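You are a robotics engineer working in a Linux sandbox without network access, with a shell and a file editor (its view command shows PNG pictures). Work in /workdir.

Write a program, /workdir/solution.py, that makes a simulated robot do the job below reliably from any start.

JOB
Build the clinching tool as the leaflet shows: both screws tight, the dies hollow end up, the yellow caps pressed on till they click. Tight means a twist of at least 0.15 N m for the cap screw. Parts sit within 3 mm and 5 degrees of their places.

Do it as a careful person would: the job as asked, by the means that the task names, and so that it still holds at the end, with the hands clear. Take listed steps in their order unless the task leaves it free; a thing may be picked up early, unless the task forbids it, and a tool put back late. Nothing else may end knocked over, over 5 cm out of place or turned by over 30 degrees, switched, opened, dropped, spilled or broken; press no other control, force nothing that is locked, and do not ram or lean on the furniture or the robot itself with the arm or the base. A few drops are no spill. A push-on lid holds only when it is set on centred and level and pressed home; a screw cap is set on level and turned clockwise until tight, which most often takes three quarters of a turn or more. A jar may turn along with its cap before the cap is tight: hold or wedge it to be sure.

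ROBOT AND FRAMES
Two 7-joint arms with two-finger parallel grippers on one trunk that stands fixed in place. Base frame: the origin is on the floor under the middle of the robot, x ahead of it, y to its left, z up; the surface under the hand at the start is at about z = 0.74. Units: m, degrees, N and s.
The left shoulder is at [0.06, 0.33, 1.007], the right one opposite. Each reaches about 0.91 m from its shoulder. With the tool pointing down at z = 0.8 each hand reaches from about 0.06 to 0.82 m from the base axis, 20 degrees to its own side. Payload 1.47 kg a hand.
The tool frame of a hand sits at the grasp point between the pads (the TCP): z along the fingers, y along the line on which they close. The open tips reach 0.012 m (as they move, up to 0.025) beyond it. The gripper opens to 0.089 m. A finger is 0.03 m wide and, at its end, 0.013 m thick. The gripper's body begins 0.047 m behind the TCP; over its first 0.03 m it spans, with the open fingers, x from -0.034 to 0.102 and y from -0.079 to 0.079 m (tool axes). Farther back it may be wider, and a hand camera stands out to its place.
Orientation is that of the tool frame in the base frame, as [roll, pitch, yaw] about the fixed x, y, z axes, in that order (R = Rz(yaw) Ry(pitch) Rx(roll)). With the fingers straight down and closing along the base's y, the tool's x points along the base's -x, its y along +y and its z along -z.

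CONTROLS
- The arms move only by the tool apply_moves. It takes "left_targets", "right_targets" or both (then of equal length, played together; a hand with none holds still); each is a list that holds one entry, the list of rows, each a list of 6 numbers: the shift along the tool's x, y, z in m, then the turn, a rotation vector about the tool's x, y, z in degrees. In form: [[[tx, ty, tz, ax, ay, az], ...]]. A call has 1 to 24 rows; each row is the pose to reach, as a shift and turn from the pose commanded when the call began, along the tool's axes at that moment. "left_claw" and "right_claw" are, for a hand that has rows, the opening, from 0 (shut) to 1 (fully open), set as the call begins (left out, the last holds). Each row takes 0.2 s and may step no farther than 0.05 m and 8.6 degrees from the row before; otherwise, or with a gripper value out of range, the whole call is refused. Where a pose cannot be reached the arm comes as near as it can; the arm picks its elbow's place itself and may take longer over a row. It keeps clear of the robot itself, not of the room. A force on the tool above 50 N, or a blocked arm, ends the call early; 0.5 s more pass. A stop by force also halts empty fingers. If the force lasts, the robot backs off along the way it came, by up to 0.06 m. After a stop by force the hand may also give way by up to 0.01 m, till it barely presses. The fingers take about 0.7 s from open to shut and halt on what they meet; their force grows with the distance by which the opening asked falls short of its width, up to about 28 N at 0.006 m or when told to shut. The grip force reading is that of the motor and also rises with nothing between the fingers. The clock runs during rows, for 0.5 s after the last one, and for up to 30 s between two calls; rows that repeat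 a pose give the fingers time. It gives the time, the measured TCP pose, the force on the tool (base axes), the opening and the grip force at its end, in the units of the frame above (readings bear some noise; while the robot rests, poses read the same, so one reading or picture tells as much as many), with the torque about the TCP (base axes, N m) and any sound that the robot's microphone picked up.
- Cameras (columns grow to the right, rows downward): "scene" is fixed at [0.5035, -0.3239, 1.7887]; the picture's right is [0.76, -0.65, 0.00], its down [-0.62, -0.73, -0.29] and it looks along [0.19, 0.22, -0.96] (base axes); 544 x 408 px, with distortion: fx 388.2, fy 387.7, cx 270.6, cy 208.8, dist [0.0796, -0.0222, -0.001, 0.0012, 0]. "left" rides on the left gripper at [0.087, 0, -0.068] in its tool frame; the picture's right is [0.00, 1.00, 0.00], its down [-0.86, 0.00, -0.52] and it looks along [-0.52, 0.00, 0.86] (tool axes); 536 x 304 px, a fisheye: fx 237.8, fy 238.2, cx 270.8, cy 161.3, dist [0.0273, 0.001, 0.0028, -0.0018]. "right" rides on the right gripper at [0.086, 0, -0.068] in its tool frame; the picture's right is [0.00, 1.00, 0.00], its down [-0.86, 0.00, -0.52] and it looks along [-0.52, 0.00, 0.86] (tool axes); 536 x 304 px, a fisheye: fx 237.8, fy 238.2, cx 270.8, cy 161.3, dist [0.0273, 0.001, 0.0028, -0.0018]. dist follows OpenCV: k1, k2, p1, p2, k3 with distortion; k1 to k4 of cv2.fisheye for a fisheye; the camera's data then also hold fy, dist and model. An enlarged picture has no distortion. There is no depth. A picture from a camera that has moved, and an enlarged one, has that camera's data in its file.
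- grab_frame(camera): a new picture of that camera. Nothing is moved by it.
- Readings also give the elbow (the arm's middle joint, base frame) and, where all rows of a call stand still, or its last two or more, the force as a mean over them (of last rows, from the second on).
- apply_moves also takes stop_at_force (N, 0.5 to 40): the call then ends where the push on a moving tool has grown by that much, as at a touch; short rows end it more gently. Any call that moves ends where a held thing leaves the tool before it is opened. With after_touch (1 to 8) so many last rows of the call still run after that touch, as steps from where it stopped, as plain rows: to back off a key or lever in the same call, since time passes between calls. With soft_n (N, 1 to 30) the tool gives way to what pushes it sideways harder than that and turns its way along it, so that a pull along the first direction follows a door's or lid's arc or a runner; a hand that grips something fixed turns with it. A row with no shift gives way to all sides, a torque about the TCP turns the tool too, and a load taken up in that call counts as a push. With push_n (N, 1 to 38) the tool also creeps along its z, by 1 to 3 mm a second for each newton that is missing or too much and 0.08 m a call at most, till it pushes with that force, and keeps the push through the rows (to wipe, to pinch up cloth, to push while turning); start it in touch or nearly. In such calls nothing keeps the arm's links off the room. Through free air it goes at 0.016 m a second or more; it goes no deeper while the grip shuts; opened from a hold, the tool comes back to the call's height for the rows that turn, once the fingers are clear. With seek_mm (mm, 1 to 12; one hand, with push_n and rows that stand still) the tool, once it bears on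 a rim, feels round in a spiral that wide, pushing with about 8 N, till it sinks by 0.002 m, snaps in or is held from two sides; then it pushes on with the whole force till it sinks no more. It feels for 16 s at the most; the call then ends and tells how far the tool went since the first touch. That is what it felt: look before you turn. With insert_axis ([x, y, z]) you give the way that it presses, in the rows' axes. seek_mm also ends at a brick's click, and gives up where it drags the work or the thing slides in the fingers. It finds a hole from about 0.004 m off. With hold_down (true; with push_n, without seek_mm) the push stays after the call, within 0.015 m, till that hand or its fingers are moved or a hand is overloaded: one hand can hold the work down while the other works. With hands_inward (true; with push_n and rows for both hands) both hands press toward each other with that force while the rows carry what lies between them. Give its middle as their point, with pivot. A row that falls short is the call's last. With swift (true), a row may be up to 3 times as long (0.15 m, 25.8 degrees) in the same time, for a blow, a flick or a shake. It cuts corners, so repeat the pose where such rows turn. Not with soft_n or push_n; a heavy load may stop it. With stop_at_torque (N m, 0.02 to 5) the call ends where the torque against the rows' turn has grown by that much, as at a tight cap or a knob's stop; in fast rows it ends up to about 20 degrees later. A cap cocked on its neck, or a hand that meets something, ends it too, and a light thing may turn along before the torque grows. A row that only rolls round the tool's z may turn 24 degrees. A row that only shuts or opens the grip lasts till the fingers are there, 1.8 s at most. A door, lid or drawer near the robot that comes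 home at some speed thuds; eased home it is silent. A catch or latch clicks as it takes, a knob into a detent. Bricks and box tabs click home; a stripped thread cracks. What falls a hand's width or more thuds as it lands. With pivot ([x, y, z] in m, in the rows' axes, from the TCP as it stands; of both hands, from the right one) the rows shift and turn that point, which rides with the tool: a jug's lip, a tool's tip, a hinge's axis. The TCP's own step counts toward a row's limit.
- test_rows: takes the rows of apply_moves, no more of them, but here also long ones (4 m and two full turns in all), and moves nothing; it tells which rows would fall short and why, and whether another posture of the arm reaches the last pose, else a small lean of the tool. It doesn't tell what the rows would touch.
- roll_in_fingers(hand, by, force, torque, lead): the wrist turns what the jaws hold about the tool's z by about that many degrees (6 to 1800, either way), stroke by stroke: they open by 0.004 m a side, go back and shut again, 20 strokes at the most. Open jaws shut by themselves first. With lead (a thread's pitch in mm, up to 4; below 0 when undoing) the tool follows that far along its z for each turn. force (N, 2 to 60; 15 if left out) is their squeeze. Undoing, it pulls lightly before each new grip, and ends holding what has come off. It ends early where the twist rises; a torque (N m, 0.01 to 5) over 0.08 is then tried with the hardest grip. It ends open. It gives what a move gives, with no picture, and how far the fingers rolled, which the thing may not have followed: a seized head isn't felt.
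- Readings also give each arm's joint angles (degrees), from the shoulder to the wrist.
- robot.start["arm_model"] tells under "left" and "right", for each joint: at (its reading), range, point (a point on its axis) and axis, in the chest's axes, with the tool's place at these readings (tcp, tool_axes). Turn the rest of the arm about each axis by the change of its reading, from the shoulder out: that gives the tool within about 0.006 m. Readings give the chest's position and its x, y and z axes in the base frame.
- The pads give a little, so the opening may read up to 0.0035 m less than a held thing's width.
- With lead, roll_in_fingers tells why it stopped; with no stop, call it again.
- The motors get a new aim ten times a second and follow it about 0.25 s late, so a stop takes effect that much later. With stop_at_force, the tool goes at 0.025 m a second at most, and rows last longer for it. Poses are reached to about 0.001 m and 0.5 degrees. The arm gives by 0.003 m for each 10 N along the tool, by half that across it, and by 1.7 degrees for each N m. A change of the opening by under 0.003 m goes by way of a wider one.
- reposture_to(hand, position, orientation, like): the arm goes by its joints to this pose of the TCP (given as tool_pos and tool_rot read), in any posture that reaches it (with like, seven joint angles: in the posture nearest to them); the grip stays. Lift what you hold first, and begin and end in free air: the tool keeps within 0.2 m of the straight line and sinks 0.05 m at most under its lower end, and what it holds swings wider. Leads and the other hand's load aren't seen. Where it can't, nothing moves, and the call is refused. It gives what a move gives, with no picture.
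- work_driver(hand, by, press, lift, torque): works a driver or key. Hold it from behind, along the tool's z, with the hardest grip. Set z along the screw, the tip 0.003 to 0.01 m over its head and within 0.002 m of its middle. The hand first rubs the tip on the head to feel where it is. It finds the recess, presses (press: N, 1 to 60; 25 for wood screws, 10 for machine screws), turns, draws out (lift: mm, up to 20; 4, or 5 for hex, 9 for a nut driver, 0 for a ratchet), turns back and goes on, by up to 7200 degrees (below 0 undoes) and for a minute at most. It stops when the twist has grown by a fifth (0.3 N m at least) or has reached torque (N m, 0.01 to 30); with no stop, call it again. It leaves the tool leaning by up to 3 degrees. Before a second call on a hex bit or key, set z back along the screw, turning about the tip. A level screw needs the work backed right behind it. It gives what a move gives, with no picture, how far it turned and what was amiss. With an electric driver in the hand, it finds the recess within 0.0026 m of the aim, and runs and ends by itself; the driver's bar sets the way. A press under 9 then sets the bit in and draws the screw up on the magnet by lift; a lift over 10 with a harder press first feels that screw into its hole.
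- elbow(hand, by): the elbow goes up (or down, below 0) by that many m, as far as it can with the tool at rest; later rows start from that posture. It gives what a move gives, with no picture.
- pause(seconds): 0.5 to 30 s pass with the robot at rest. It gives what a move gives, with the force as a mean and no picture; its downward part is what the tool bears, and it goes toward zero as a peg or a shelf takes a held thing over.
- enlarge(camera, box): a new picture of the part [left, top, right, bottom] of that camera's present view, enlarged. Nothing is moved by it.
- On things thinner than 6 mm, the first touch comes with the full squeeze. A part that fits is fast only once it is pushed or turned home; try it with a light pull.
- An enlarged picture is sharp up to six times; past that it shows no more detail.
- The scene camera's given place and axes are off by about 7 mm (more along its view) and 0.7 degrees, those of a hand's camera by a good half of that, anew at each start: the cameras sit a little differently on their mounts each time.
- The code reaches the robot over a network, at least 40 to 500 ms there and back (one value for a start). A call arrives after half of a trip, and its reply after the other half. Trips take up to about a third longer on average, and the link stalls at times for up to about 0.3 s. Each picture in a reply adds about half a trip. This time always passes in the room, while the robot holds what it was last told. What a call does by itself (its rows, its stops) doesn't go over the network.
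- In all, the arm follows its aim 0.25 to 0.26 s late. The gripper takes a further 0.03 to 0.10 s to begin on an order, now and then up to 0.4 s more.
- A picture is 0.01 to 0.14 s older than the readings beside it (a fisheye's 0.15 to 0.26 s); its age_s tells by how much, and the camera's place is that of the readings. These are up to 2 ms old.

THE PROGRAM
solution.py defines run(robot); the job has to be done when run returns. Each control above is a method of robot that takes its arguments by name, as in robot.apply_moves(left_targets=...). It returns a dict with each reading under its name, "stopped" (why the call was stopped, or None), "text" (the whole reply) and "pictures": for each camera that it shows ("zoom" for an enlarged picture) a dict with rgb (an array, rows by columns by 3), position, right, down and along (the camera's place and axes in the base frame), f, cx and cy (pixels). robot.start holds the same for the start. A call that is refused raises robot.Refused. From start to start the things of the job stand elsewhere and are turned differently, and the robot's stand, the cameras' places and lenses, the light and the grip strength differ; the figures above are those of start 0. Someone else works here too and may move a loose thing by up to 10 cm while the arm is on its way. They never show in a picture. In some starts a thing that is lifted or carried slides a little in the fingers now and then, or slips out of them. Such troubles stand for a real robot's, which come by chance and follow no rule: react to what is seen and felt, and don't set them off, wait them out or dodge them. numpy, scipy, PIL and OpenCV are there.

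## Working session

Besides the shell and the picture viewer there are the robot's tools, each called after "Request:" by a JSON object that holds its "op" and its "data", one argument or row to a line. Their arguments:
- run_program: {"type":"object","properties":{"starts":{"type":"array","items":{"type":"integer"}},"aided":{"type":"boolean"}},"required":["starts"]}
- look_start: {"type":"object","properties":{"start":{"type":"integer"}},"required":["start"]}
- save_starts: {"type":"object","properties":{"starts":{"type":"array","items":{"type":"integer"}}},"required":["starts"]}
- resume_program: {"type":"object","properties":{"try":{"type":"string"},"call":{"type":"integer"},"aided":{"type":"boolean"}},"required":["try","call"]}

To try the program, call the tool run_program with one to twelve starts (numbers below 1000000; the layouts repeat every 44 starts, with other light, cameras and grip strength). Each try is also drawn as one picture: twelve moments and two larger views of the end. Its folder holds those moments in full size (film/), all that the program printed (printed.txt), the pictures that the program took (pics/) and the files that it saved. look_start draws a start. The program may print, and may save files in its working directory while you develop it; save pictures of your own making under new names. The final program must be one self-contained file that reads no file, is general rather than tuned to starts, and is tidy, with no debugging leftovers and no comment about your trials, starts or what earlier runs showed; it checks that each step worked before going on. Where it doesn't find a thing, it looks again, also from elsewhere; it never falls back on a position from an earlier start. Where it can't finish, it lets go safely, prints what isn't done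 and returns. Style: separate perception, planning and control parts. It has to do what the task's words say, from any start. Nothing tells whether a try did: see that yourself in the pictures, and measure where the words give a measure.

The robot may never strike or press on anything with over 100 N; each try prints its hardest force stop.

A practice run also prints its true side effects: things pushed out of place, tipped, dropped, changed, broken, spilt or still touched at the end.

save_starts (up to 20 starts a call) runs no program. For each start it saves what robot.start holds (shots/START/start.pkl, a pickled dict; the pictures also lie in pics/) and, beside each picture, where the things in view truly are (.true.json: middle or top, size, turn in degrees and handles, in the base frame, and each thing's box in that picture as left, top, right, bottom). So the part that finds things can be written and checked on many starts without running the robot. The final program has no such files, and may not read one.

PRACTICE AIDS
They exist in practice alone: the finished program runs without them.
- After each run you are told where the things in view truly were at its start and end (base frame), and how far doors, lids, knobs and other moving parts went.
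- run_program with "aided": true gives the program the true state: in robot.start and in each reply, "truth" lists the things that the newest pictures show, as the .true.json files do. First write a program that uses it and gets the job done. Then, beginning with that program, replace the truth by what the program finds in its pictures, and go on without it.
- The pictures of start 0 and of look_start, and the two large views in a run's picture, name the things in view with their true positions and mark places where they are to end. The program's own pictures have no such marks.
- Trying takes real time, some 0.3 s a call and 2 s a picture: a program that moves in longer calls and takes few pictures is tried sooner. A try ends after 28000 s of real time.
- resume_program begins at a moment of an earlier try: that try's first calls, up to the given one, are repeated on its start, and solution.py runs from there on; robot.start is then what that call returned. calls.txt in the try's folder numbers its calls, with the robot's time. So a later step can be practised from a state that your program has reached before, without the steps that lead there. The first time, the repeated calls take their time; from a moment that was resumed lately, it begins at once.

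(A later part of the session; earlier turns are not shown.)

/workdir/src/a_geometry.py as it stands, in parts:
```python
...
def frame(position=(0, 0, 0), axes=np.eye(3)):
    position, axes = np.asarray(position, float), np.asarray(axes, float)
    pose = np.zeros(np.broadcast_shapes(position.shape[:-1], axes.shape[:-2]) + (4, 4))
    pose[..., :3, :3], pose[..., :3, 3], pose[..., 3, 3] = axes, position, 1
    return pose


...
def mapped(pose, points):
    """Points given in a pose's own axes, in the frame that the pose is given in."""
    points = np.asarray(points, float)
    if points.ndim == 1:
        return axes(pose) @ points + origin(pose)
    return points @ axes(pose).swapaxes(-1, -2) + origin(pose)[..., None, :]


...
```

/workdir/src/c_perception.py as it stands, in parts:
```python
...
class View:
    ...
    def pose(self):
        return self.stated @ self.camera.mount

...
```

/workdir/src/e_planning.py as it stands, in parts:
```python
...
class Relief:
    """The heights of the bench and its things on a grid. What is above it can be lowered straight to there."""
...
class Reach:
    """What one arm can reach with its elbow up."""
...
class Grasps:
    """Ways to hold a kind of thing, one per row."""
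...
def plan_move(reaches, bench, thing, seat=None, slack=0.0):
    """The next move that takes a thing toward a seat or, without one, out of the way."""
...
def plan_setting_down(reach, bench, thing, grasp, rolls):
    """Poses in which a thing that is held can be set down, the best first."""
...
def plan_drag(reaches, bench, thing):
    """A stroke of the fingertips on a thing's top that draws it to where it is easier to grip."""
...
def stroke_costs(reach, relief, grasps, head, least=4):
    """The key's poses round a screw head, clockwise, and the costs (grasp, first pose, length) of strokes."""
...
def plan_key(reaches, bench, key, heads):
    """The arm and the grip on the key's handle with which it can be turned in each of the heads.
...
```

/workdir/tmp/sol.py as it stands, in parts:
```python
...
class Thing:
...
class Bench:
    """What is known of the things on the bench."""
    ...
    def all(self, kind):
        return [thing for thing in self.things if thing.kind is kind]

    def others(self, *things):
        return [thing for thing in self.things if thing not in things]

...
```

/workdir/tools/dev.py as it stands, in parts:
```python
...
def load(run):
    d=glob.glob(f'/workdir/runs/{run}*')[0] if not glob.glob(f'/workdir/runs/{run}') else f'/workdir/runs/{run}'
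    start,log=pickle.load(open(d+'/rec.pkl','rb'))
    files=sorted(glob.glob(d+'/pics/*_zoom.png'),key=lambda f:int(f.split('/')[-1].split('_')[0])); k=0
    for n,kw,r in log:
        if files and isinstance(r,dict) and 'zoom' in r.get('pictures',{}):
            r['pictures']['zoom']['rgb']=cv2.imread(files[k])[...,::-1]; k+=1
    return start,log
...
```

```bash
cd /workdir && cat src/f_arm.py src/g_eyes.py
```

```text
# ======================================================================================
# Control
# ======================================================================================

class Trouble(Exception):
    """Something did not work out. The step may be tried again."""


class Missing(Exception):
    """A thing that the job needs is nowhere to be seen."""


class Blocked(Trouble):
    def __init__(self, thing):
        super().__init__(f"no hand can get at the {thing.kind.name}")


class Lost(Trouble):
    """A thing is no longer where it was known to be."""

    def __init__(self, thing, how):
        super().__init__(f"the {thing.kind.name} {how}")
        self.thing = thing


class Arm:
    """One arm. Every move is given from the measured pose, so that errors don't add up."""

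    def __init__(self, robot, side, readings):
        self.robot, self.side, self.readings = robot, side, readings
        self.outward = 1 if side == "left" else -1
        self.reach = Reach(np.add(readings["chest position"], readings["arm_model"][side]["point"][0]))
        self.camera, self.lens = Camera(), readings["pictures"][side]
        self.eye = frame(CAMERA_PLACE, axes(self.tool).T @ camera_axes(self.lens))
        self.load = None            # the thing held
        self.grip = None            # its pose in the tool's axes
        self.grasp = None
        self.sounds = ""

    @property
    def tool(self):
        turned = Rotation.from_euler("xyz", self.readings[self.side + "_tool_rot"], degrees=True)
        return frame(self.readings[self.side + "_tool_pos"], turned.as_matrix())

    @property
    def gap(self):
        return self.readings[self.side + "_finger_gap"]

    @property
    def force(self):
        return np.array(self.readings.get(self.side + "_mean force", self.readings[self.side + "_wrist_force"]))

    @property
    def torque(self):
        return np.array(self.readings[self.side + "_ft_torque"])

    def _act(self, control, **arguments):
        """Runs a control that moves the arm. Returns why it was stopped, if it was."""
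        try:
            reply = getattr(self.robot, control)(**arguments)
        except self.robot.Refused as refusal:
            raise Trouble(f"the robot refused a move ({refusal})") from None
        self.readings.clear()
        self.readings.update(reply)
        self.sounds += str(reply.get("heard", ""))
        if self.load:
            self.load.pose = self.tool @ self.grip
            if "left the tool" in (reply["stopped"] or "") or self.gap < self.grasp.widths - 0.0055:
                thing, self.load = self.load, None
                raise Lost(thing, "has slipped out of the fingers")
        return reply["stopped"]

    def _play(self, rows, gap=None, **options):
        if gap is not None:
            options[self.side + "_claw"] = float(min(gap / FULL_GAP, 1))
        return self._act("apply_moves", **{self.side + "_targets": [np.round(rows, 6).tolist()]}, **options)

    @staticmethod
    def _rows(start, poses):
        steps = inverse(start) @ np.array(poses)
        return np.c_[origin(steps), rotation_vector(axes(steps))]

    def follow(self, poses, stride=0.048, sweep=8.4, rest=0, **options):
        """Goes through poses in straight lines, then rests for some rows. Returns why it was stopped, if it was."""
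        path = [self.tool]
        for pose in poses:
            count = max(1, int(np.ceil(rows_needed(path[-1], pose, stride, sweep))))
            rows = np.outer(np.arange(1, count + 1) / count, self._rows(path[-1], [pose]))
            path += list(path[-1] @ frame(rows[:, :3], rotation(rows[:, 3:])))
        path += path[-1:] * rest
        for first in range(0, len(path) - 1, 21):
            stopped = self._play(self._rows(path[first], path[first + 1:first + 22]), **options)
            if stopped:
                return stopped
        return None

    def go(self, *poses, **options):
        """Goes through free air."""
        stopped = self.follow(poses, **options)
        if stopped:
            raise Trouble(f"the {self.side} arm was stopped ({stopped})")
        if rows_needed(self.tool, poses[-1], 0.009, 2.5) > 1:
            if np.linalg.norm(self.force) < 8:
                self.reach.refused.append(poses[-1])
            raise Trouble(f"the {self.side} arm fell short")

    def flight(self, relief, target):
        if self.load:
            load = mapped(self.grip, self.load.kind.shape.cloud)
            return self.reach.flight(relief, self.tool, target, self.grasp.widths, load)
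        return self.reach.flight(relief, self.tool, target, FULL_GAP)

    def fly(self, relief, target, **options):
        """Goes up, across and down, with a pause in each corner."""
        path = self.flight(relief, target)
        self.go(path[0], path[0], *path[:-1], path[-2], *path[-2:], rest=2, **options)
        if not self.load and np.linalg.norm(self.force) > 5:
            raise Trouble(f"the {self.side} hand met something")

    def trim(self, target, tolerance=0.0006):
        """Takes out what friction in the joints leaves of the way."""
        for _ in range(4):
            error = self._rows(self.tool, [target])
            miss = origin(target) - origin(self.tool)
            if np.linalg.norm(miss * [1, 1, 0.5]) < tolerance and np.linalg.norm(error[0, 3:]) < 0.5:
                break
            self._play(np.repeat(0.75 * error, 2, 0))

    def touch(self, target, force, stride=0.002):
        """Goes slowly toward a pose until something pushes back. True if something did."""
        return bool(self.follow([target], stride, rest=2, stop_at_force=force))

    def feel(self, force, millimetres):
        """Presses straight down and feels round for the hole that the load bears beside."""
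        self._play(np.zeros((3, 6)), push_n=force, seek_mm=millimetres, insert_axis=(-self.tool[2, :3]).tolist())

    def ease(self, upward=True):
        """Gives way to the force on the tool and to the torque about the vertical."""
        twist = np.r_[self.force * [0.00015, 0.00015, 0.0003 * upward], 0, 0, 1.7 * self.torque[2]]
        self.follow([twisted(self.tool, twist, origin(self.tool))], rest=2)

    def screw(self, degrees, step, point, lead=0.0, rest=0, **options):
        """Turns the tool clockwise about the vertical through a point, and lowers it like a screw."""
        count, down = int(np.ceil(abs(degrees) / step)), -self.tool[2, :3]
        shares = np.minimum(np.arange(1, count + rest + 1) / count, 1)
        rows = np.outer(shares, np.r_[down * lead * degrees / 360, down * degrees])
        return self._play(rows, pivot=mapped(inverse(self.tool), point).tolist(), **options)

    def roll(self, degrees, lead=0.0, **options):
        """Turns the tool about its own z, and advances it like a screw."""
        count = int(np.ceil(abs(degrees) / 23))
        rows = np.outer(np.arange(1, count + 1) / count, [0, 0, lead * degrees / 360, 0, 0, degrees])
        return self._play(rows, **options)

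    def set_gap(self, gap):
        self._play(np.zeros((3, 6)), gap)

    def can_follow(self, *paths):
        """Whether the arm would get to all the poses of some paths, taken in turn."""
        poses = np.concatenate([path[np.unique(np.linspace(len(path) - 1, 0, 24 // len(paths)).round().astype(int))]
                                for path in paths])
        rows = self._rows(self.tool, poses)
        for before, after in zip(rows[:, 3:], rows[1:, 3:]):
            if np.linalg.norm(after - before) > 180:        # the turn has passed half a circle
                after -= 360 * unit(after)
        try:
            reply = self.robot.test_rows(**{self.side + "_targets": [rows.tolist()]})
        except self.robot.Refused:
            return False
        return self.side + " hand would fall short" not in reply

    def reposture(self, tool):
        """Goes by its joints to a pose high over the bench, and there has its elbow up and its wrist unwound."""
        azimuth = heading(origin(tool) - self.reach.shoulder)
        self._act("reposture_to", hand=self.side, position=origin(tool).tolist(),
                  orientation=Rotation.from_matrix(axes(tool)).as_euler("xyz", degrees=True).tolist(),
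                  like=[float(-self.outward * azimuth), -15, 0, 115, 0, 80, 0])

    def back_out(self, height):
        """From the end of its reach or of a joint, works its way up while it turns the hand upright."""
        for _ in range(12):
            if self.tool[2, 3] > height:
                return
            upright = swing(z_axis(self.tool), -UP)
            inward = 0.008 * unit((self.reach.shoulder - origin(self.tool)) * [1, 1, 0])
            twist = np.r_[inward + 0.04 * UP, unit(upright) * min(np.linalg.norm(upright), 8)]
            self.follow([twisted(self.tool, twist, origin(self.tool))])
        raise Trouble(f"the {self.side} arm is stuck")

    def raise_elbow(self):
        aside = unit(np.cross(UP, origin(self.tool) - self.reach.shoulder))
        if abs((self.readings[self.side + "_elbow"] - self.reach.shoulder) @ aside) > 0.07:
            self._act("elbow", hand=self.side, by=0.2)

    def look(self, points=None, margin=10):
        """An enlarged picture of what is round some points, or of nearly all that the camera sees."""
        size, middle = np.array(self.lens["rgb"].shape[1::-1]), np.array([self.lens["cx"], self.lens["cy"]])
        half = np.array([200, size[1] / 2])
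        if points is not None:
            seen = mapped(inverse(self.tool @ self.eye), points)
            pixels = middle + unit(seen[:, :2]) * self.lens["f"] * np.radians(angle(seen, UP))[:, None]
            middle = (pixels.min(0) + pixels.max(0)) / 2
            half = np.minimum(half, max(np.ptp(pixels, axis=0).max() / 2 + margin, 80))
        middle = np.clip(middle, half, size - half)
        box = np.r_[middle - half, middle + half].round().astype(int).tolist()
        return View(self.robot.enlarge(camera=self.side, box=box)["pictures"]["zoom"], self.camera, self.tool, self.gap)


def ring(point, radius):
    return point + radius * circle(radius, 1)


class Eyes:
    """Moves the empty hands about to look at the bench."""

    def __init__(self, arms):
        self.arms, self.bench, self.base = arms, None, None
        self.active, self.last_seen = None, {}

    @staticmethod
    def pose_of(arm, x, y, z, yaw, lean):
        return frame((x, arm.outward * y, z)) @ turn("z", arm.outward * yaw) @ turn("x", 180) @ turn("y", lean)

    def park(self, arm):
        """Takes an empty hand to its side of the bench, in a good posture."""
        home, relief = self.pose_of(arm, 0.38, 0.55, 1.1, 34, 5), Relief(self.bench.things if self.bench else [])
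        if rows_needed(arm.tool, home) > 1:
            if arm.can_follow(arm.flight(relief, home)):
                arm.fly(relief, home, gap=FULL_GAP)
            else:
                arm.back_out(1.08)
            arm.reposture(home)

    def use(self, arm):
        """Takes the other arm out of this one's way, and this one out of a corner."""
        for other in self.arms:
            if other is not arm:
                self.park(other)
        self.active = arm
        if arm.tool[2, 3] < 0.95 and not arm.can_follow(shifted(arm.tool, [0.08 * UP])):
            self.park(arm)
        arm.raise_elbow()

    def view(self, points, distance, direction=-UP, arms=None, spin=None):
        """A list with a picture of some points, or an empty one if no camera can get there."""
        relief, point = Relief(self.bench.things), (points.min(0) + points.max(0)) / 2
        for _ in range(5):
            options = [(cost + (arm is not self.active), arm, tool) for arm in arms or self.arms
                       for cost, tool in viewpoints(arm.reach, relief, arm.tool, point, distance, direction, spin)[:1]]
            if not options:
                break
            _, arm, tool = min(options, key=lambda option: option[0])
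            self.use(arm)
            if arm.can_follow(arm.flight(relief, tool)):
                arm.fly(relief, tool, gap=FULL_GAP)
                return [arm.look(points)]
            arm.reach.refused.append(tool)
        return []

    def views_round(self, points, distance, count, first=90, slant=0.42):
        """Pictures of some points from several sides."""
        sides = first + np.arange(count) * 360 / count
        return [view for side in sides for view in self.view(points, distance, mapped(turn("z", side), [slant, 0, -1]))]

    def sweep(self, xs, ys, arms=None):
        """Overlapping pictures from above."""
        views = []
        for column, y in enumerate(ys):
            for x in xs[::-1 if column % 2 else 1]:
                views += self.view(ring(np.array([x, y, TABLE_HEIGHT]), 0.215), 0.44, arms=arms)
        return views

    def find_base(self):
        """The first look, from high up: the bench, the leaflet and the base."""
        for arm in self.arms:
            arm.go(shifted(arm.tool, max(1.11 - arm.tool[2, 3], 0) * UP), gap=FULL_GAP)
        for arm in self.arms:
            arm.reposture(self.pose_of(arm, 0.42, 0.42, 1.14, 14, 10))
        views = []
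        for stance in (0.48, 0.17, 1.16, -20, 40), (0.6, 0.25, 1.2, -15, 52), (0.46, 0.2, 1.2, -10, 15):
            for arm in self.arms:
                arm.go(self.pose_of(arm, *stance), rest=2)
                views.append(arm.look())
            self.bench = Bench(table_outline(views))
            leaflet = self.bench.discover(LEAFLET, views)
            self.base = self.bench.discover(BASE, views)
            if leaflet and self.base and quality(leaflet, views, [self.base]) > 0.5:
                break
        if not leaflet or not self.base:
            raise Trouble("the base and the leaflet were not found")
        return views

    def take_stock(self):
        """Finds everything, and learns on the base how the cameras sit."""
        overview = self.find_base()
        x, y, _ = self.base.centre
        close, survey = [], []
        for arm in self.arms:
            for spin, slant in (-100, 0.4), (-30, 0), (30, 0.4), (100, 0):
                direction = slant * unit((self.base.centre - arm.reach.shoulder) * [1, 1, 0]) - UP
                close += self.view(self.base.hull, 0.28, direction, [arm], spin)
            survey += self.sweep([x - 0.07, x + 0.17], y + 0.06 + arm.outward * np.array([0.09, 0.27, 0.45]), [arm])
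        if any(sum(view.camera is arm.camera for view in close) < 2 for arm in self.arms):
            raise Trouble("the base could not be seen well enough")
        showing = [view for view in close + survey if view.contains(view.project(self.base.centre))]
        calibrate(self.base, showing, [], [(24, 16, 10, 6, 3, 2), (10, 6, 3, 2), (3, 2, 2)])
        self.bench.track(self.bench.all(LEAFLET)[0], overview)
        self.bench.complete(close + survey)
        calibrate(self.base, showing, self.bench.others(self.base), [(3, 2, 2)] * 2)

    def inspect(self, thing):
        """Looks at a doubtful thing closely from three sides, and finds its pose anew."""
        radius = thing.kind.shape.radius
        views = self.views_round(ring(thing.centre, radius + 0.015), 0.17 + radius, 3)
        thing.doubtful = False
        if not views:
            return
        self.forget(thing)
        seen = self.bench.discover(thing.kind, views, thing)
        if seen:
            seen.doubtful = False
            if seen.kind in (DIE, CAP) and abs(tilt(seen.pose) - 90) < 40:
                ends = self.views_round(ring(seen.centre, radius + 0.015), 0.17, 2, heading(z_axis(seen.pose)), 1.1)
                seen.pose = faced(seen, ends, self.bench.others(seen)).pose

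    def forget(self, thing):
        self.bench.things.remove(thing)
        self.last_seen[thing.kind] = np.r_[thing.centre[:2], TABLE_HEIGHT + 0.02]

    def searches(self, kind):
        """Sets of pictures: round where a thing of a kind was last seen, of the whole bench, and into the tool."""
        if kind in self.last_seen:
            yield self.views_round(ring(self.last_seen[kind], 0.14), 0.3, 4)
            yield self.views_round(ring(self.last_seen[kind], 0.25), 0.42, 4, 45)
        low, high = self.bench.outline.min(0), self.bench.outline.max(0)
        for shift in 0.1, 0.2:
            xs, ys = np.arange(low[0] + shift, min(high[0], 0.95), 0.2), np.arange(low[1] + shift, high[1], 0.2)
            yield self.sweep(xs, ys)
            yield self.views_round(self.base.hull, 0.24, 5, 360 * shift, 4 * shift)

    def find(self, kind):
        """All the things of a kind. First looks at whatever is in doubt, and searches for whatever is missing."""
        kinds = [other for other in KINDS if other.holds or other is kind]
        searches = {other: self.searches(other) for other in kinds}
        for _ in range(60):
            doubtful = [thing for thing in self.bench.things if thing.doubtful and thing.loose]
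            missing = [other for other in kinds if len(self.bench.all(other)) < other.count]
            if doubtful:
                self.inspect(doubtful[0])
            elif not missing:
                return self.bench.all(kind)
            elif (views := next(searches[missing[0]], None)) is None:
                raise Missing(f"a {missing[0].name} could not be found")
            else:
                self.bench.question(views)
                self.bench.complete(views, kinds)
        raise Missing("the parts could not be made out")
```

```bash
cd /workdir && cat src/h_hands.py src/i_screws.py
```

```text
class Hands:
    """Picks things up and puts them down."""

    HOVER = 0.015

    def __init__(self, eyes):
        self.eyes, self.arms, self.bench = eyes, eyes.arms, eyes.bench
        self.missed = []            # poses of the tool at which a pick has failed

    def relief(self, *without):
        return Relief(self.bench.others(*without))

    def vetted(self, thing, plan):
        """The plan's move, planned again until the robot says that it reaches all of it."""
        for _ in range(8):
            move = plan()
            if not np.isfinite(move.cost):
                break
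            arm, relief, place = self.arms[move.arm], self.relief(thing), move.goal @ move.grasp.tools
            self.eyes.use(arm)
            above = stand_off(move.pick, move.grasp, thing, self.relief())
            reaching = np.concatenate([arm.flight(relief, above), [move.pick]])
            load = mapped(inverse(move.grasp.tools), thing.kind.shape.cloud)
            if not arm.can_follow(reaching):
                arm.reach.refused.append(move.pick)
            elif not arm.can_follow(reaching, arm.reach.flight(relief, move.pick, place, move.grasp.widths, load)):
                arm.reach.refused.append(place)
            else:
                return move
        raise Blocked(thing)

    def take(self, thing, plan):
        """Picks a thing up as a plan says. Returns the move. A pick that has failed twice is not planned again."""
        for _ in range(3):
            move = self.vetted(thing, plan)
            arm = self.arms[move.arm]
            try:
                if self.come_over(arm, thing, move):
                    self.grab(arm, thing, move.grasp)
                    return move
            except Lost:
                if any(rows_needed(pick, move.pick, 0.01, 10) < 1 for pick in self.missed):
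                    arm.reach.refused.append(move.pick)
                self.missed.append(move.pick)
                raise
        raise Lost(thing, "does not keep its place")

    def come_over(self, arm, thing, move):
        """Brings the open hand over a thing for a last look. True if it still lies as the move expects."""
        planned, relief = Thing(thing.kind, move.pick @ inverse(move.grasp.tools)), self.relief()
        arm.fly(relief, stand_off(move.pick, move.grasp, thing, relief), gap=jaw_gap(move.grasp))
        thing.pose = planned.pose
        if not self.bench.track(thing, [arm.look(thing.hull, 25)]):
            raise Lost(thing, "is not where it was")
        thing.pose = aligned(planned, thing.pose)
        return rows_needed(planned.pose, thing.pose, 0.005, 8) < 1

    def grab(self, arm, thing, grasp):
        pick, relief = thing.pose @ grasp.tools, self.relief()
        above = stand_off(pick, grasp, thing, relief, 0.006)
        arm.go(above, rest=1)
        arm.trim(above, 0.0012)
        if not arm.touch(pick, 5, 0.005) or rows_needed(arm.tool, pick, 0.0015, 2) < 1:
            arm.trim(pick, 0.0009)
            arm.set_gap(0)
        if not -0.004 < arm.gap - grasp.widths < 0.0015:
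            arm.set_gap(jaw_gap(grasp))
            arm.go(stand_off(pick, grasp, thing, relief), stride=0.015)
            raise Lost(thing, "could not be gripped")
        slack = mapped(inverse(arm.tool), origin(pick)) * [1, 0, 1]     # the pads have centred it
        arm.load, arm.grasp, arm.grip = thing, grasp, shifted(inverse(grasp.tools), slack)
        self.lift_clear(arm)

    def lift_clear(self, arm):
        """Lifts the load slowly out of whatever is round it."""
        cloud = mapped(arm.load.pose, arm.load.kind.shape.cloud)
        clear = shifted(arm.tool, (max(self.relief(arm.load).lift(cloud, 0.004), 0) + 0.012) * UP)
        for _ in range(3):
            if not arm.touch(shifted(arm.tool, (clear[2, 3] - arm.tool[2, 3]) * UP), 14, 0.005):
                return
            arm.ease(upward=False)
        raise Trouble(f"the {arm.load.kind.name} is caught on something")

    def bring(self, arm, goal, rise):
        """Carries the load to some way over a goal and sees there how it sits in the fingers.
        Returns the tool's pose that puts it at the goal."""
        thing = arm.load
        arm.fly(self.relief(thing), shifted(goal, (rise + self.HOVER) * UP) @ inverse(arm.grip), stride=0.035)
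        for _ in range(3):
            expected = thing.pose
            self.see_load(arm)
            goal = aligned(thing, goal)
            if rows_needed(expected, thing.pose, 0.003, 3) < 1:
                break
            arm.go(shifted(goal, (rise + self.HOVER) * UP) @ inverse(arm.grip), rest=2, stride=0.01, sweep=4)
        return self.hover(arm, goal @ inverse(arm.grip), rise)

    def see_load(self, arm):
        fit_in_hand(arm.load, arm.look(arm.load.hull, 20), self.bench.others(arm.load))
        arm.grip = inverse(arm.tool) @ arm.load.pose

    @staticmethod
    def hover(arm, home, rise):
        arm.go(shifted(home, (rise + 0.004) * UP), rest=1, stride=0.005)
        arm.trim(shifted(home, (rise + 0.004) * UP))
        return home

    def aim_by_touch(self, arm, goal, rise):
        """Like bring, for a load whose tip bears on the rim of its seat. A camera hardly tells how far off
        the tip is, but its line of sight meets the rim's level in one point."""
        self.see_load(arm)
        thing = arm.load
        sight = origin(thing.pose) - mapped(arm.tool, CAMERA_PLACE)
        error = np.clip(goal[2, 3] + rise - thing.pose[2, 3], -0.006, 0.006)
        arm.grip = inverse(arm.tool) @ shifted(thing.pose, sight * error / min(sight[2], -0.03))
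        arm.go(shifted(arm.tool, 0.005 * UP), stride=0.005)
        return self.hover(arm, shifted(arm.tool, origin(goal) - origin(thing.pose)), rise)

    def let_go(self, arm):
        """Opens the hand without a jerk and draws it back."""
        arm.ease()
        thing, arm.load = arm.load, None
        arm.set_gap(jaw_gap(arm.grasp))
        arm.go(stand_off(arm.tool, arm.grasp, thing, self.relief()), stride=0.015, rest=2)

    def set_down(self, arm, goal):
        """Puts the load on the bench."""
        thing, home = arm.load, self.bring(arm, goal, 0.002)
        arm.touch(shifted(home, -0.01 * UP), 3)
        self.let_go(arm)
        thing.pose = rested(thing, TABLE_HEIGHT)
        thing.doubtful = not self.bench.track(thing, [arm.look(thing.hull, 25)])

    def drag(self, thing, plan):
        """Presses the shut fingertips on a thing and draws it along as a plan says."""
        move = self.vetted(thing, plan)
        arm = self.arms[move.arm]
        arm.fly(self.relief(), shifted(move.pick, 0.04 * UP), gap=0)
        if arm.touch(shifted(move.pick, -0.006 * UP), 3, 0.003):
            end = shifted(arm.tool, origin(move.goal) - origin(thing.pose))
            arm.follow([end], stride=0.003, rest=2, push_n=5 + thing.kind.weight)
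            thing.pose = move.goal
        thing.doubtful = True
        arm.go(shifted(arm.tool, 0.05 * UP), stride=0.01)

    def lower(self, arm, height, force):
        """Lowers the tool to a height for as long as that force gets it on. Returns how far short it stays."""
        def press(force):
            arm.touch(shifted(arm.tool, (height - 0.003 - arm.tool[2, 3]) * UP), force, 0.003)
            return arm.tool[2, 3] - height

        short = press(4)
        for _ in range(5):
            arm.ease(upward=False)
            before, short = short, press(force)
            if short < 0.001 or short > before - 0.0007:
                break
        return short

    def insert(self, arm, goal, step):
        """Puts the load in its seat and lets it go."""
        for attempt in range(3):
            home = self.bring(arm, goal, step.entry)
            fingers = mapped(home, np.concatenate(probes(arm.grasp.widths)[:2]))
            early = np.clip(self.relief(arm.load).lift(fingers, 0.002) + 0.004, 0, step.slack)
            leeway, arm.sounds = (step.entry - early) / 2, ""
            short = self.lower(arm, home[2, 3] + early, step.push)
            if short > leeway and step.roomy:
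                home = self.aim_by_touch(arm, goal, step.entry)
                short = self.lower(arm, home[2, 3] + early, step.push)
            if short > leeway and attempt >= (2 if step.roomy else 1):
                arm.feel(4, 3 * attempt)
                short = self.lower(arm, home[2, 3] + early, step.push)
            if short < leeway and (not step.clicks or self.click(arm)):
                if step.slides:
                    arm.trim(shifted(arm.tool, goal[:3, 0] * (goal[:3, 0] @ (origin(home) - origin(arm.tool)))))
                return self.let_go(arm)
            self.lift_clear(arm)
        raise Trouble(f"the {step.kind.name} does not go in")

    @staticmethod
    def click(arm):
        """Presses the load on until it clicks. If nothing is heard, a light pull tells whether it is fast."""
        for force in 20, 30:
            if "snap" not in arm.sounds:
                arm.touch(shifted(arm.tool, -0.015 * UP), force)
        return "snap" in arm.sounds or arm.touch(shifted(arm.tool, 0.006 * UP), 4)

    def put_aside(self, arm):
        """Sets the load down on a free spot, wherever the present grip allows."""
        thing, relief = arm.load, self.relief(arm.load)
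        grasp = Grasps(inverse(arm.grip), arm.grasp.widths, arm.grasp.bearings, arm.grasp.levers)
        for rolls in thing.kind.stages, (0,):
            for pose in plan_setting_down(arm.reach, self.bench, thing, grasp[None], rolls)[:6]:
                if arm.can_follow(arm.flight(relief, pose @ grasp.tools)):
                    return self.set_down(arm, pose)
        raise Trouble(f"there is no place for the {thing.kind.name}")

    def put_down_here(self, arm):
        thing = arm.load
        arm.touch(shifted(arm.tool, (TABLE_HEIGHT - 0.005 - thing.hull[:, 2].min()) * UP), 3 + thing.kind.weight, 0.004)
        self.let_go(arm)
        thing.doubtful = True


class Screwing:
    """Runs the screws down with the fingers and tightens them with the key."""

    TIGHT = 0.33        # N m; a good margin over what is asked

    def __init__(self, hands):
        self.hands, self.eyes, self.arms = hands, hands.eyes, hands.arms

    def run_down(self, screw, block_top):
        """Spins a screw in until its head bears. What is left, the key takes up."""
        width, swing_back = SCREW.holds[0].width, 120
        place = np.r_[screw.pose[:2, 3], block_top + 0.004 + fingertip(width)]

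        def start(arm):
            return frame(place) @ turn("z", heading(place - arm.reach.shoulder) + swing_back) @ turn("x", 180)

        arm = min(self.arms, key=lambda arm: arm.reach.strain(start(arm), 0.04) + (arm is not self.eyes.active))
        self.eyes.use(arm)
        above = shifted(start(arm), 0.02 * UP)
        if not arm.can_follow(arm.flight(self.hands.relief(), above)):
            return
        arm.fly(self.hands.relief(), above, gap=width + 0.008)
        arm.trim(above, 0.0012)
        if arm.touch(start(arm), 5, 0.004):
            raise Trouble("the fingers do not get round the screw's head")
        turned = 0
        for _ in range(11):
            arm.trim(start(arm), 0.0008)
            arm.set_gap(0)
            if abs(arm.gap - width) > 0.004:
                break
            stopped = arm.roll(2 * swing_back, THREAD_PITCH, stop_at_torque=0.1)
            stroke = (heading(start(arm)[:3, 0]) - heading(arm.tool[:3, 0]) + 20) % 360 - 20
            turned += stroke
            arm.set_gap(width + 0.008)
            if stopped and turned > 0.7 * 360 * THREAD_DEPTH / THREAD_PITCH:
                break
            arm.roll(-stroke, THREAD_PITCH)
        arm.set_gap(width + 0.008)
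        arm.go(shifted(arm.tool, 0.04 * UP), stride=0.015, rest=2)
        seen = self.eyes.bench.find_on_seat(SCREW, screw.pose, [arm.look(screw.hull, 20)], screw)
        if seen:
            screw.pose = shifted(screw.pose, (seen.pose[2, 3] - screw.pose[2, 3]) * UP)

    def stroke(self, arm, screw):
        """Sets the key on a screw and turns it. True if that made the screw tight."""
        key, head = arm.load, mapped(screw.pose, SCREW_LENGTH * UP)
        grasp = Grasps(inverse(arm.grip), arm.grasp.widths, arm.grasp.bearings, arm.grasp.levers)
        poses, costs = stroke_costs(arm.reach, self.hands.relief(key), grasp[None], head)
        _, first, length = np.unravel_index(costs.argmin(), costs.shape)
        if not np.isfinite(costs.min()):
            raise Trouble("the key cannot be turned in this grip")
        home = self.hands.bring(arm, poses[first], 0)
        arm.touch(shifted(home, -0.009 * UP), 3, 0.001)
        left, stopped = length * STROKE_STEP, None
        while left > 0 and not stopped:
            stopped = arm.screw(min(left, 80), 4, origin(key.pose), rest=2, push_n=6, stop_at_torque=0.12)
            left -= 80
        for _ in range(14 if stopped else 0):
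            if arm.torque[2] > self.TIGHT:
                break
            arm.screw(2, 1, origin(key.pose), rest=3)
        torque, tip = arm.torque[2], key.pose[2, 3]
        arm.screw(-12 * max(torque, 0) - 1, 3, origin(key.pose), rest=2)
        arm.touch(shifted(arm.tool, self.hands.HOVER * UP), 14, 0.003)
        return torque > self.TIGHT and tip < head[2] + 0.001

    def tighten(self, arm, screw):
        if not any(self.stroke(arm, screw) for _ in range(24)):
            raise Trouble("a screw does not come tight")
```

```bash
cd /workdir && cat src/j_job.py; cat tools/build.sh tools/tail.py tools/trace.py; cat tmp/p3.py
```

```text
MISHAPS = Trouble, ValueError, IndexError, cv2.error      # a picture that makes no sense can upset the numerics


class Job:
    """The leaflet's steps in their order, each checked before the next."""

    def __init__(self, robot):
        readings = dict(robot.start)
        self.arms = [Arm(robot, side, readings) for side in ("left", "right")]
        self.reaches = [arm.reach for arm in self.arms]
        self.eyes = Eyes(self.arms)
        self.bench = self.hands = self.screwing = None
        self.key_seat, self.tight = None, []
        self.tasks = [("look over the bench", self.take_stock), ("find all the parts", self.find_parts)]
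        for step in STEPS:
            self.tasks += [(f"fit {step.kind.name} {n + 1} of {len(step.xs)}", partial(self.fit, step, x))
                           for n, x in enumerate(step.xs)]
            if step.kind is SCREW:
                self.tasks += [("run the screws down", self.run_screws_down),
                               ("tighten the screws", self.tighten_screws),
                               ("put the key back", self.return_key)]
        self.tasks.append(("check the finished tool", self.check))

    def do(self):
        while self.tasks:
            name, task = self.tasks[0]
            for tries_left in range(11, -1, -1):
                try:
                    task()
                    break
                except MISHAPS as trouble:
                    print(f"Trying to {name}: {trouble}.")
                    self.recover(trouble)
                    if not tries_left:
                        raise
            self.tasks.pop(0)
            for reach in self.reaches:
                reach.refused.clear()

    def recover(self, trouble):
        """Empties the hands and notes what a mishap has changed."""
        if isinstance(trouble, Lost):
            self.eyes.forget(trouble.thing)
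        elif self.bench and self.eyes.active:
            for thing in self.bench.things:
                thing.doubtful |= thing.loose and np.linalg.norm(thing.centre - origin(self.eyes.active.tool)) < 0.12
        for arm in self.arms:
            if arm.load:
                self.empty(arm)
        if not isinstance(trouble, Lost):
            self.withdraw()

    def empty(self, arm):
        ways = [self.holster] if arm.load.kind is KEY else []
        for way in self.hands.lift_clear, *ways, self.hands.put_aside, self.hands.put_down_here:
            try:
                if arm.load:
                    way(arm)
            except Lost as loss:
                self.eyes.forget(loss.thing)
            except MISHAPS as trouble:
                print(f"Putting a thing down: {trouble}.")

    def withdraw(self):
        """Takes the hands clear of the bench."""
        for arm in self.arms * 2:
            try:
                self.eyes.park(arm)
            except Trouble as trouble:
                print(f"Withdrawing: {trouble}.")

    def take_stock(self):
        self.eyes.take_stock()
        self.bench, self.hands = self.eyes.bench, Hands(self.eyes)
        self.screwing = Screwing(self.hands)

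    def find_parts(self):
        holder, key = self.eyes.find(HOLDER)[0], self.bench.all(KEY)[0]
        self.bench.track(holder, self.eyes.views_round(holder.hull, 0.22, 3))
        self.key_seat = frame(mapped(holder.pose, KEY_RETURN.height * UP)) @ turn("z", heading(key.pose[:3, 0]))

    def seat(self, step, x):
        """Screws and dies go by the block as it was seen to lie, all else by the base."""
        base = self.eyes.base.pose
        if step.kind in (SCREW, DIE):
            base = frame(np.r_[self.bench.all(BLOCK)[0].pose[:2, 3], base[2, 3]], axes(base))
        return base @ frame((x, 0, step.height))

    def take(self, thing, seat=None, slack=0.0):
        """Picks a thing up for its next move. If no hand can, makes room for one and returns nothing."""
        try:
            return self.hands.take(thing, partial(plan_move, self.reaches, self.bench, thing, seat, slack))
        except Blocked:
            for reach in self.reaches:
                reach.refused.clear()
        obstacle = thing if seat is None else find_obstacle(self.reaches, self.bench, thing, seat, slack)
        if obstacle is not thing:
            return self.move_away(obstacle)
        try:
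            return self.hands.drag(thing, partial(plan_drag, self.reaches, self.bench, thing))
        except Blocked:
            thing.doubtful = True
            raise

    def move_away(self, thing):
        if move := self.take(thing):
            self.hands.set_down(self.arms[move.arm], move.goal)

    def in_the_way(self, kind):
        """The loose things that lie over the seats, but for the kind that is to be fitted next."""
        for thing in self.bench.things:
            cloud = mapped(inverse(self.eyes.base.pose) @ thing.pose, thing.kind.shape.cloud)
            over = np.all(abs(cloud[:, :2]) < PLATE_SLAB.half[:2] + 0.008, 1) & (cloud[:, 2] > BASE_TOP - 0.003)
            if thing.loose and thing.kind is not kind and over.any():
                yield thing

    def fetch(self, kind, seat, slack):
        """Takes up a part in a grip in which it can be put in a seat, if need be by way of other grips."""
        for _ in range(8):
            parts = [thing for thing in self.eyes.find(kind) if thing.loose]
            nearest = min(parts, key=lambda part: np.linalg.norm(part.centre - origin(seat)))
            if stray := next(self.in_the_way(kind), None):
                self.move_away(stray)
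            elif move := self.take(nearest, seat, slack):
                if move.seated:
                    return self.arms[move.arm], move.goal
                self.hands.set_down(self.arms[move.arm], move.goal)
        raise Trouble(f"no good grip on the {kind.name} was found")

    def is_home(self, seen, seat):
        off = mapped(inverse(seat), origin(seen.pose))
        return np.hypot(*off[:2]) < 0.0012 and abs(off[2]) < 0.002 and tilt(seen.pose) < 3

    def fit(self, step, x):
        kind, seat = step.kind, self.seat(step, x)
        self.bench.vacancy = Thing(kind, seat)
        fallen_in = [thing for thing in self.eyes.find(kind) if thing.loose and self.is_home(thing, seat)]
        part = fallen_in[0] if fallen_in else self.put_in(step, seat)
        part.pose, part.fitted = frame(np.r_[part.pose[:2, 3], seat[2, 3]], axes(seat)), True
        self.bench.vacancy = None

    def put_in(self, step, seat):
        """Puts a part in a seat and sees that it is home."""
        arm, goal = self.fetch(step.kind, seat, step.slack)
        part = arm.load
        self.hands.insert(arm, goal, step)
        seen = self.bench.find_on_seat(step.kind, seat, [arm.look(part.hull, 20)], part)
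        if not seen or not self.is_home(seen, seat):
            views = self.eyes.views_round(ring(part.centre, step.kind.shape.radius + 0.01), 0.2, 3)
            seen = self.bench.find_on_seat(step.kind, seat, views, part)
        if not seen:
            raise Lost(part, "is not in its seat")
        part.pose = seen.pose
        if not self.is_home(seen, seat):
            raise Trouble(f"the {step.kind.name} is not home")
        return part

    def run_screws_down(self):
        for screw in self.bench.all(SCREW):
            self.screwing.run_down(screw, self.eyes.base.pose[2, 3] + BLOCK_TOP)

    def tighten_screws(self):
        self.return_key()       # only from there can it be taken by its handle
        key, screws = self.eyes.find(KEY)[0], [screw for screw in self.bench.all(SCREW) if screw not in self.tight]
        heads = [mapped(screw.pose, SCREW_LENGTH * UP) for screw in screws]
        move = self.hands.take(key, partial(plan_key, self.reaches, self.bench, key, heads))
        self.key_seat = aligned_twin(key, self.key_seat)
        for screw in screws:
            self.screwing.tighten(self.arms[move.arm], screw)
            self.tight.append(screw)

    def holster(self, arm):
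        key = arm.load
        self.hands.insert(arm, self.key_seat, KEY_RETURN)
        key.pose = self.key_seat
        if not self.bench.track(key, [arm.look(key.hull)]):
            raise Lost(key, "is not in its holder")

    def return_key(self):
        """Makes sure that the key stands in its holder."""
        for arm in self.arms:
            if arm.load:
                self.holster(arm)
        key = self.eyes.find(KEY)[0]
        if rows_needed(key.pose, aligned_twin(key, self.key_seat), 0.008, 20) > 1:
            arm, self.key_seat = self.fetch(KEY, self.key_seat, KEY_RETURN.slack)
            self.holster(arm)

    def check(self):
        """A last look at the parts that close the tool. They hold all the others in."""
        views = self.eyes.views_round(self.eyes.base.hull + 0.06 * UP, 0.27, 3)
        for thing in self.bench.all(PLATE) + self.bench.all(CAP):
            seen = self.bench.find_on_seat(thing.kind, thing.pose, views, thing)
            if not seen or rows_needed(seen.pose, thing.pose, 0.003, 5) > 1:
                raise Trouble(f"a {thing.kind.name} is not clearly in its place")


def run(robot):
    job = Job(robot)
    try:
        job.do()
        print("The clinching tool is built.")
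    except (*MISHAPS, Missing) as trouble:
        print(f"Stopped: {trouble}. Not done: {', '.join(name for name, _ in job.tasks)}.")
    finally:
        job.withdraw()
#!/bin/sh
# build.sh [extra dev file]
cat /workdir/src/*.py /workdir/tools/tail.py $1 > /workdir/solution.py
python3 -m py_compile /workdir/solution.py && echo built


# ---- development tail ----
import pickle as _pickle, traceback as _tb, time as _time
class _Rec:
    def __init__(s, robot):
        s._r=robot; s.start=robot.start; s.Refused=robot.Refused; s.log=[]; s.clock=0
    def __getattr__(s,name):
        f=getattr(s._r,name)
        def call(**kw):
            try: r=f(**kw)
            except s.Refused as e:
                s.log.append((name,kw,str(e))); raise
            q={k:v for k,v in r.items() if k!='pictures'}
            s.clock=r.get('clock',s.clock)
            if r.get('pictures'): q['pictures']={c:{k:v for k,v in p.items() if k!='rgb'} for c,p in r['pictures'].items()}
            s.log.append((name,kw,q))
            return r
        return call
_run=run
def run(robot):
    global REC
    REC=_Rec(robot)
    try: (_dev if '_dev' in globals() else _run)(REC)
    except Exception: _tb.print_exc(file=__import__('sys').stdout)
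    finally: _pickle.dump((robot.start,REC.log),open('rec.pkl','wb'))


# ---- development tracer ----
_TR=open('trace.txt','w')
def _t(*a):
    print('%4d %5.0f'%(len(REC.log),REC.clock),*a,file=_TR,flush=True)
def _d(a,b,basis=np.eye(3)):
    return 'd(%.1f %.1f %.1f)mm (%.1f %.1f %.1f)deg'%(*((origin(b)-origin(a))@basis*1000),*(rotation_vector(axes(b)@axes(a).T)@basis))
def _wrap(owner,name,post,pre=lambda *a,**k:None):
    f=getattr(owner,name) if not isinstance(owner,dict) else owner[name]
    def g(*a,**k):
        p=pre(*a,**k); t0=_time.process_time()
        r=f(*a,**k); m=post(r,p,*a,**k)
        if m: _t(name,m,'[%.1fs]'%(_time.process_time()-t0) if _time.process_time()-t0>3 else '')
        return r
    if isinstance(owner,dict): owner[name]=g
    else: setattr(owner,name,g)
def _desc(m,R):
    if not np.isfinite(m.cost): return 'INF'
    pl=m.goal@m.grasp.tools
    return '%s c%.1f %s w%.0f b%.0f lean%.0f/%.0f spin%.0f/%.0f'%('LR'[m.arm],m.cost,'seat' if m.seated else 'stage%s T%.0f'%(origin(m.goal)[:2].round(2),tilt(m.goal)),m.grasp.widths*1000,m.grasp.bearings*1000,angle(z_axis(m.pick),-UP),angle(z_axis(pl),-UP),R[m.arm].wrist(m.pick)[1],R[m.arm].wrist(pl)[1])
_G=globals()
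for _n in('plan_move','plan_key'): _wrap(_G,_n,lambda r,p,R,b,t,*a:t.kind.name+' '+_desc(r,R))
_wrap(Bench,'discover',lambda r,p,s,k,v,*h:k.name+(' none' if r is None else ' %s T%.0f q%.2f'%(r.centre.round(4),tilt(r.pose),quality(r,v,s.others(r)))) if r is None or r.doubtful or len(v)<15 else None)
_wrap(Bench,'track',lambda r,p,s,t,v:'%s %s q%.2f %s'%(t.kind.name,r,quality(t,v,s.others(t)),_d(p,t.pose)),lambda s,t,v:t.pose)
_wrap(_G,'fit_in_hand',lambda r,p,t,v,o:'q%.2f %s'%(r,_d(p,t.pose,axes(v.tool))),lambda t,v,o:t.pose)
_wrap(Bench,'find_on_seat',lambda r,p,s,k,seat,v,*i:k.name+(' none' if r is None else ' q%.2f %s'%(quality(r,v,s.others(*i)),_d(seat,r.pose))))
_wrap(Hands,'lower',lambda r,p,s,a,h,st:'short %.1f calls %d F%s %s'%(r*1000,len(REC.log)-p,a.force,a.sounds),lambda *a:len(REC.log))
_wrap(Arm,'feel',lambda r,p,a,*f:_d(p,a.tool),lambda a,*f:a.tool)
_wrap(Arm,'can_follow',lambda r,p,a,*x:None if r else 'NO')
_wrap(Screwing,'run_down',lambda r,p,s,t,z:'calls %d'%(len(REC.log)-p),lambda *a:len(REC.log))
_wrap(Screwing,'stroke',lambda r,p,s,a,t:'%s calls %d peak %.2f'%(r,len(REC.log)-p,max(q[a.side+'_ft_torque'][2] for n,k,q in REC.log[p:] if n=='apply_moves')),lambda *a:len(REC.log))
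_wrap(Job,'recover',lambda r,p,s,t:'done',lambda s,t:_t('TROUBLE',t,'' if isinstance(t,Trouble) else _tb.format_exc()))
_wrap(Eyes,'take_stock',lambda r,p,s:'%d things'%len(s.bench.things))
_wrap(_G,'plan_drag',lambda r,p,R,b,t:t.kind.name+' '+_desc(r,R)+('' if r.goal is None else ' '+_d(t.pose,r.goal)))
_wrap(_G,'find_obstacle',lambda r,p,R,b,t,*a:r.kind.name+(' itself' if r is t else ''))
_wrap(Hands,'aim_by_touch',lambda r,p,s,a,g,h:_d(inverse(p),inverse(a.grip),axes(inverse(a.load.pose))),lambda s,a,g,h:a.grip)
_wrap(Arm,'back_out',lambda r,p,a,h:_d(p,a.tool),lambda a,h:a.tool)
exec(open('/workdir/tools/dev.py').read())
import cProfile,pstats
run='025_start0'
m,th,o=pickle.load(open(f'tmp/cal_{run}.pkl','rb')); th=pickle.load(open(f'tmp/things_{run}.pkl','rb'))
start,_=pickle.load(open(f'runs/{run}/rec.pkl','rb'))
K={k.name:k for k in (*S.KINDS,S.BASE,S.LEAFLET)}
R=[S.Reach(np.add(start['chest position'],start['arm_model'][h]['point'][0])) for h in('left','right')]
things=[S.Thing(K[n],p) for n,p in th]; base=[t for t in things if t.kind is S.BASE][0]
b=S.Bench(o,things); t=b.all(S.DIE)[0]; t.pose=S.shifted(S.resting(S.DIE,90,np.array([100.]),0.74)[0],t.centre*[1,1,0])
S.grasps_of(S.DIE)
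pr=cProfile.Profile(); pr.enable()
mv=S.plan_move(R,b,t,base.pose@S.frame((0.014,0,0.025)))
pr.disable(); print(mv.cost,mv.seated,S.tilt(mv.goal),mv.goal[:3,3]); pstats.Stats(pr).sort_stats('cumtime').print_stats(16)
```

```bash
cd /workdir && OMP_NUM_THREADS=1 python3 tmp/p3.py | head -12; cat > tmp/p4.py <<'E'
exec(open('/workdir/tools/dev.py').read())
import time,resource
run='025_start0'
m,th,o=pickle.load(open(f'tmp/cal_{run}.pkl','rb')); th=pickle.load(open(f'tmp/things_{run}.pkl','rb'))
start,_=pickle.load(open(f'runs/{run}/rec.pkl','rb'))
K={k.name:k for k in (*S.KINDS,S.BASE,S.LEAFLET)}
R=[S.Reach(np.add(start['chest position'],start['arm_model'][h]['point'][0])) for h in('left','right')]
things=[S.Thing(K[n],p) for n,p in th]; base=[t for t in things if t.kind is S.BASE][0]
b=S.Bench(o,things)
def T(name,f):
    t0=time.process_time(); r=f(); print(name,'%.1fs'%(time.process_time()-t0),resource.getrusage(0).ru_maxrss//1024,'MB', getattr(r,'cost',None) if not isinstance(r,list) else len(r)); return r
for st in S.STEPS:
    t=b.all(st.kind)[0]
    mv=T(st.kind.name,lambda:S.plan_move(R,b,t,base.pose@S.frame((st.xs[0],0,st.height)),st.slack))
    T(' aside',lambda:S.plan_move(R,b,t))
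    g=mv.grasp
    T(' setdown',lambda:S.plan_setting_down(R[mv.arm],b,t,S.Grasps(g.tools,g.widths,g.bearings,g.levers)[None],t.kind.stages))
    T(' setdown-empty',lambda:S.plan_setting_down(R[mv.arm],b,t,S.Grasps(g.tools,g.widths,g.bearings,g.levers)[None],()))
    T(' drag',lambda:S.plan_drag(R,b,t))
key=b.all(S.KEY)[0]
heads=[S.mapped(base.pose,[x,0,0.051]) for x in (-.04,.04)]
mv=T('key',lambda:S.plan_key(R,b,key,heads))
g=mv.grasp
p,c=S.stroke_costs(R[mv.arm],S.Relief(b.others(key)),S.Grasps(g.tools,g.widths,g.bearings,g.levers)[None],heads[0]); print(c.shape,c.min())
T('keymove',lambda:S.plan_move(R,b,key,key.pose,0.01))
E
OMP_NUM_THREADS=1 python3 tmp/p4.py
```

```text
14.54451688866874 False 89.99999999999999 [ 0.6006 -0.0094  0.748 ]
         952099 function calls (952098 primitive calls) in 29.328 seconds

   Ordered by: cumulative time
   List reduced from 204 to 16 due to restriction <16>

   ncalls  tottime  percall  cumtime  percall filename:lineno(function)
        1    0.002    0.002   29.331   29.331 /workdir/tmp/sol.py:1439(plan_move)
       53    0.005    0.000   29.103    0.549 /workdir/tmp/sol.py:1444(end)
      106    1.159    0.011   28.967    0.273 /workdir/tmp/sol.py:1384(grasp_costs)
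    13330    2.088    0.000   11.983    0.001 /workdir/tmp/sol.py:1226(lift)
     8196   10.254    0.001   10.347    0.001 /workdir/tmp/sol.py:63(mapped)
die block 4.0s 222 MB 8.834822533421846
 aside 3.1s 222 MB 3.7965130011501462
 setdown 0.1s 222 MB 7
 setdown-empty 0.1s 222 MB 0
 drag 4.2s 222 MB 0.19641106080960719
cap screw 3.4s 222 MB 6.22683482112008
 aside 2.5s 222 MB 8.646313734962291
 setdown 0.1s 222 MB 5
 setdown-empty 0.1s 222 MB 0
 drag 1.8s 222 MB 4.4202226570748095
die 1.4s 222 MB 0.8645744368306052
 aside 25.4s 222 MB 3.515724738226477
 setdown 0.2s 222 MB 109
 setdown-empty 0.2s 222 MB 0
 drag 40.1s 222 MB 0.00023124977178333862
pillar 2.7s 254 MB 3.17133102165058
 aside 5.8s 254 MB 3.401757618691522
 setdown 0.1s 254 MB 6
 setdown-empty 0.2s 254 MB 0
 drag 39.2s 254 MB 0.001441693358492534
spring 3.1s 254 MB 0.635175492123229
 aside 17.2s 254 MB 3.406249651808896
 setdown 0.1s 254 MB 7
 setdown-empty 0.2s 254 MB 0
 drag 26.4s 254 MB 0.002639753965866419
punch plate 1.8s 279 MB 2.6942282583829895
 aside 2.4s 279 MB 8.534396791468268
 setdown 0.1s 279 MB 2
 setdown-empty 0.1s 279 MB 0
 drag 4.6s 279 MB 2.5261990104853096
yellow cap 1.5s 279 MB 1.4198238271072352
 aside 17.1s 279 MB 3.9347627787964026
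 setdown 0.2s 279 MB 26
 setdown-empty 0.2s 279 MB 0
 drag 14.7s 279 MB 5.7386940549711935e-05
key 2.7s 279 MB 3.0903727897374753
(1, 18, 13) 0.026232226556267668
keymove 0.7s 279 MB 1.4623544458315234
```

```bash
cd /workdir && cp -r src tmp/src_028 && tools/build.sh tools/trace.py
```

```text
built
```

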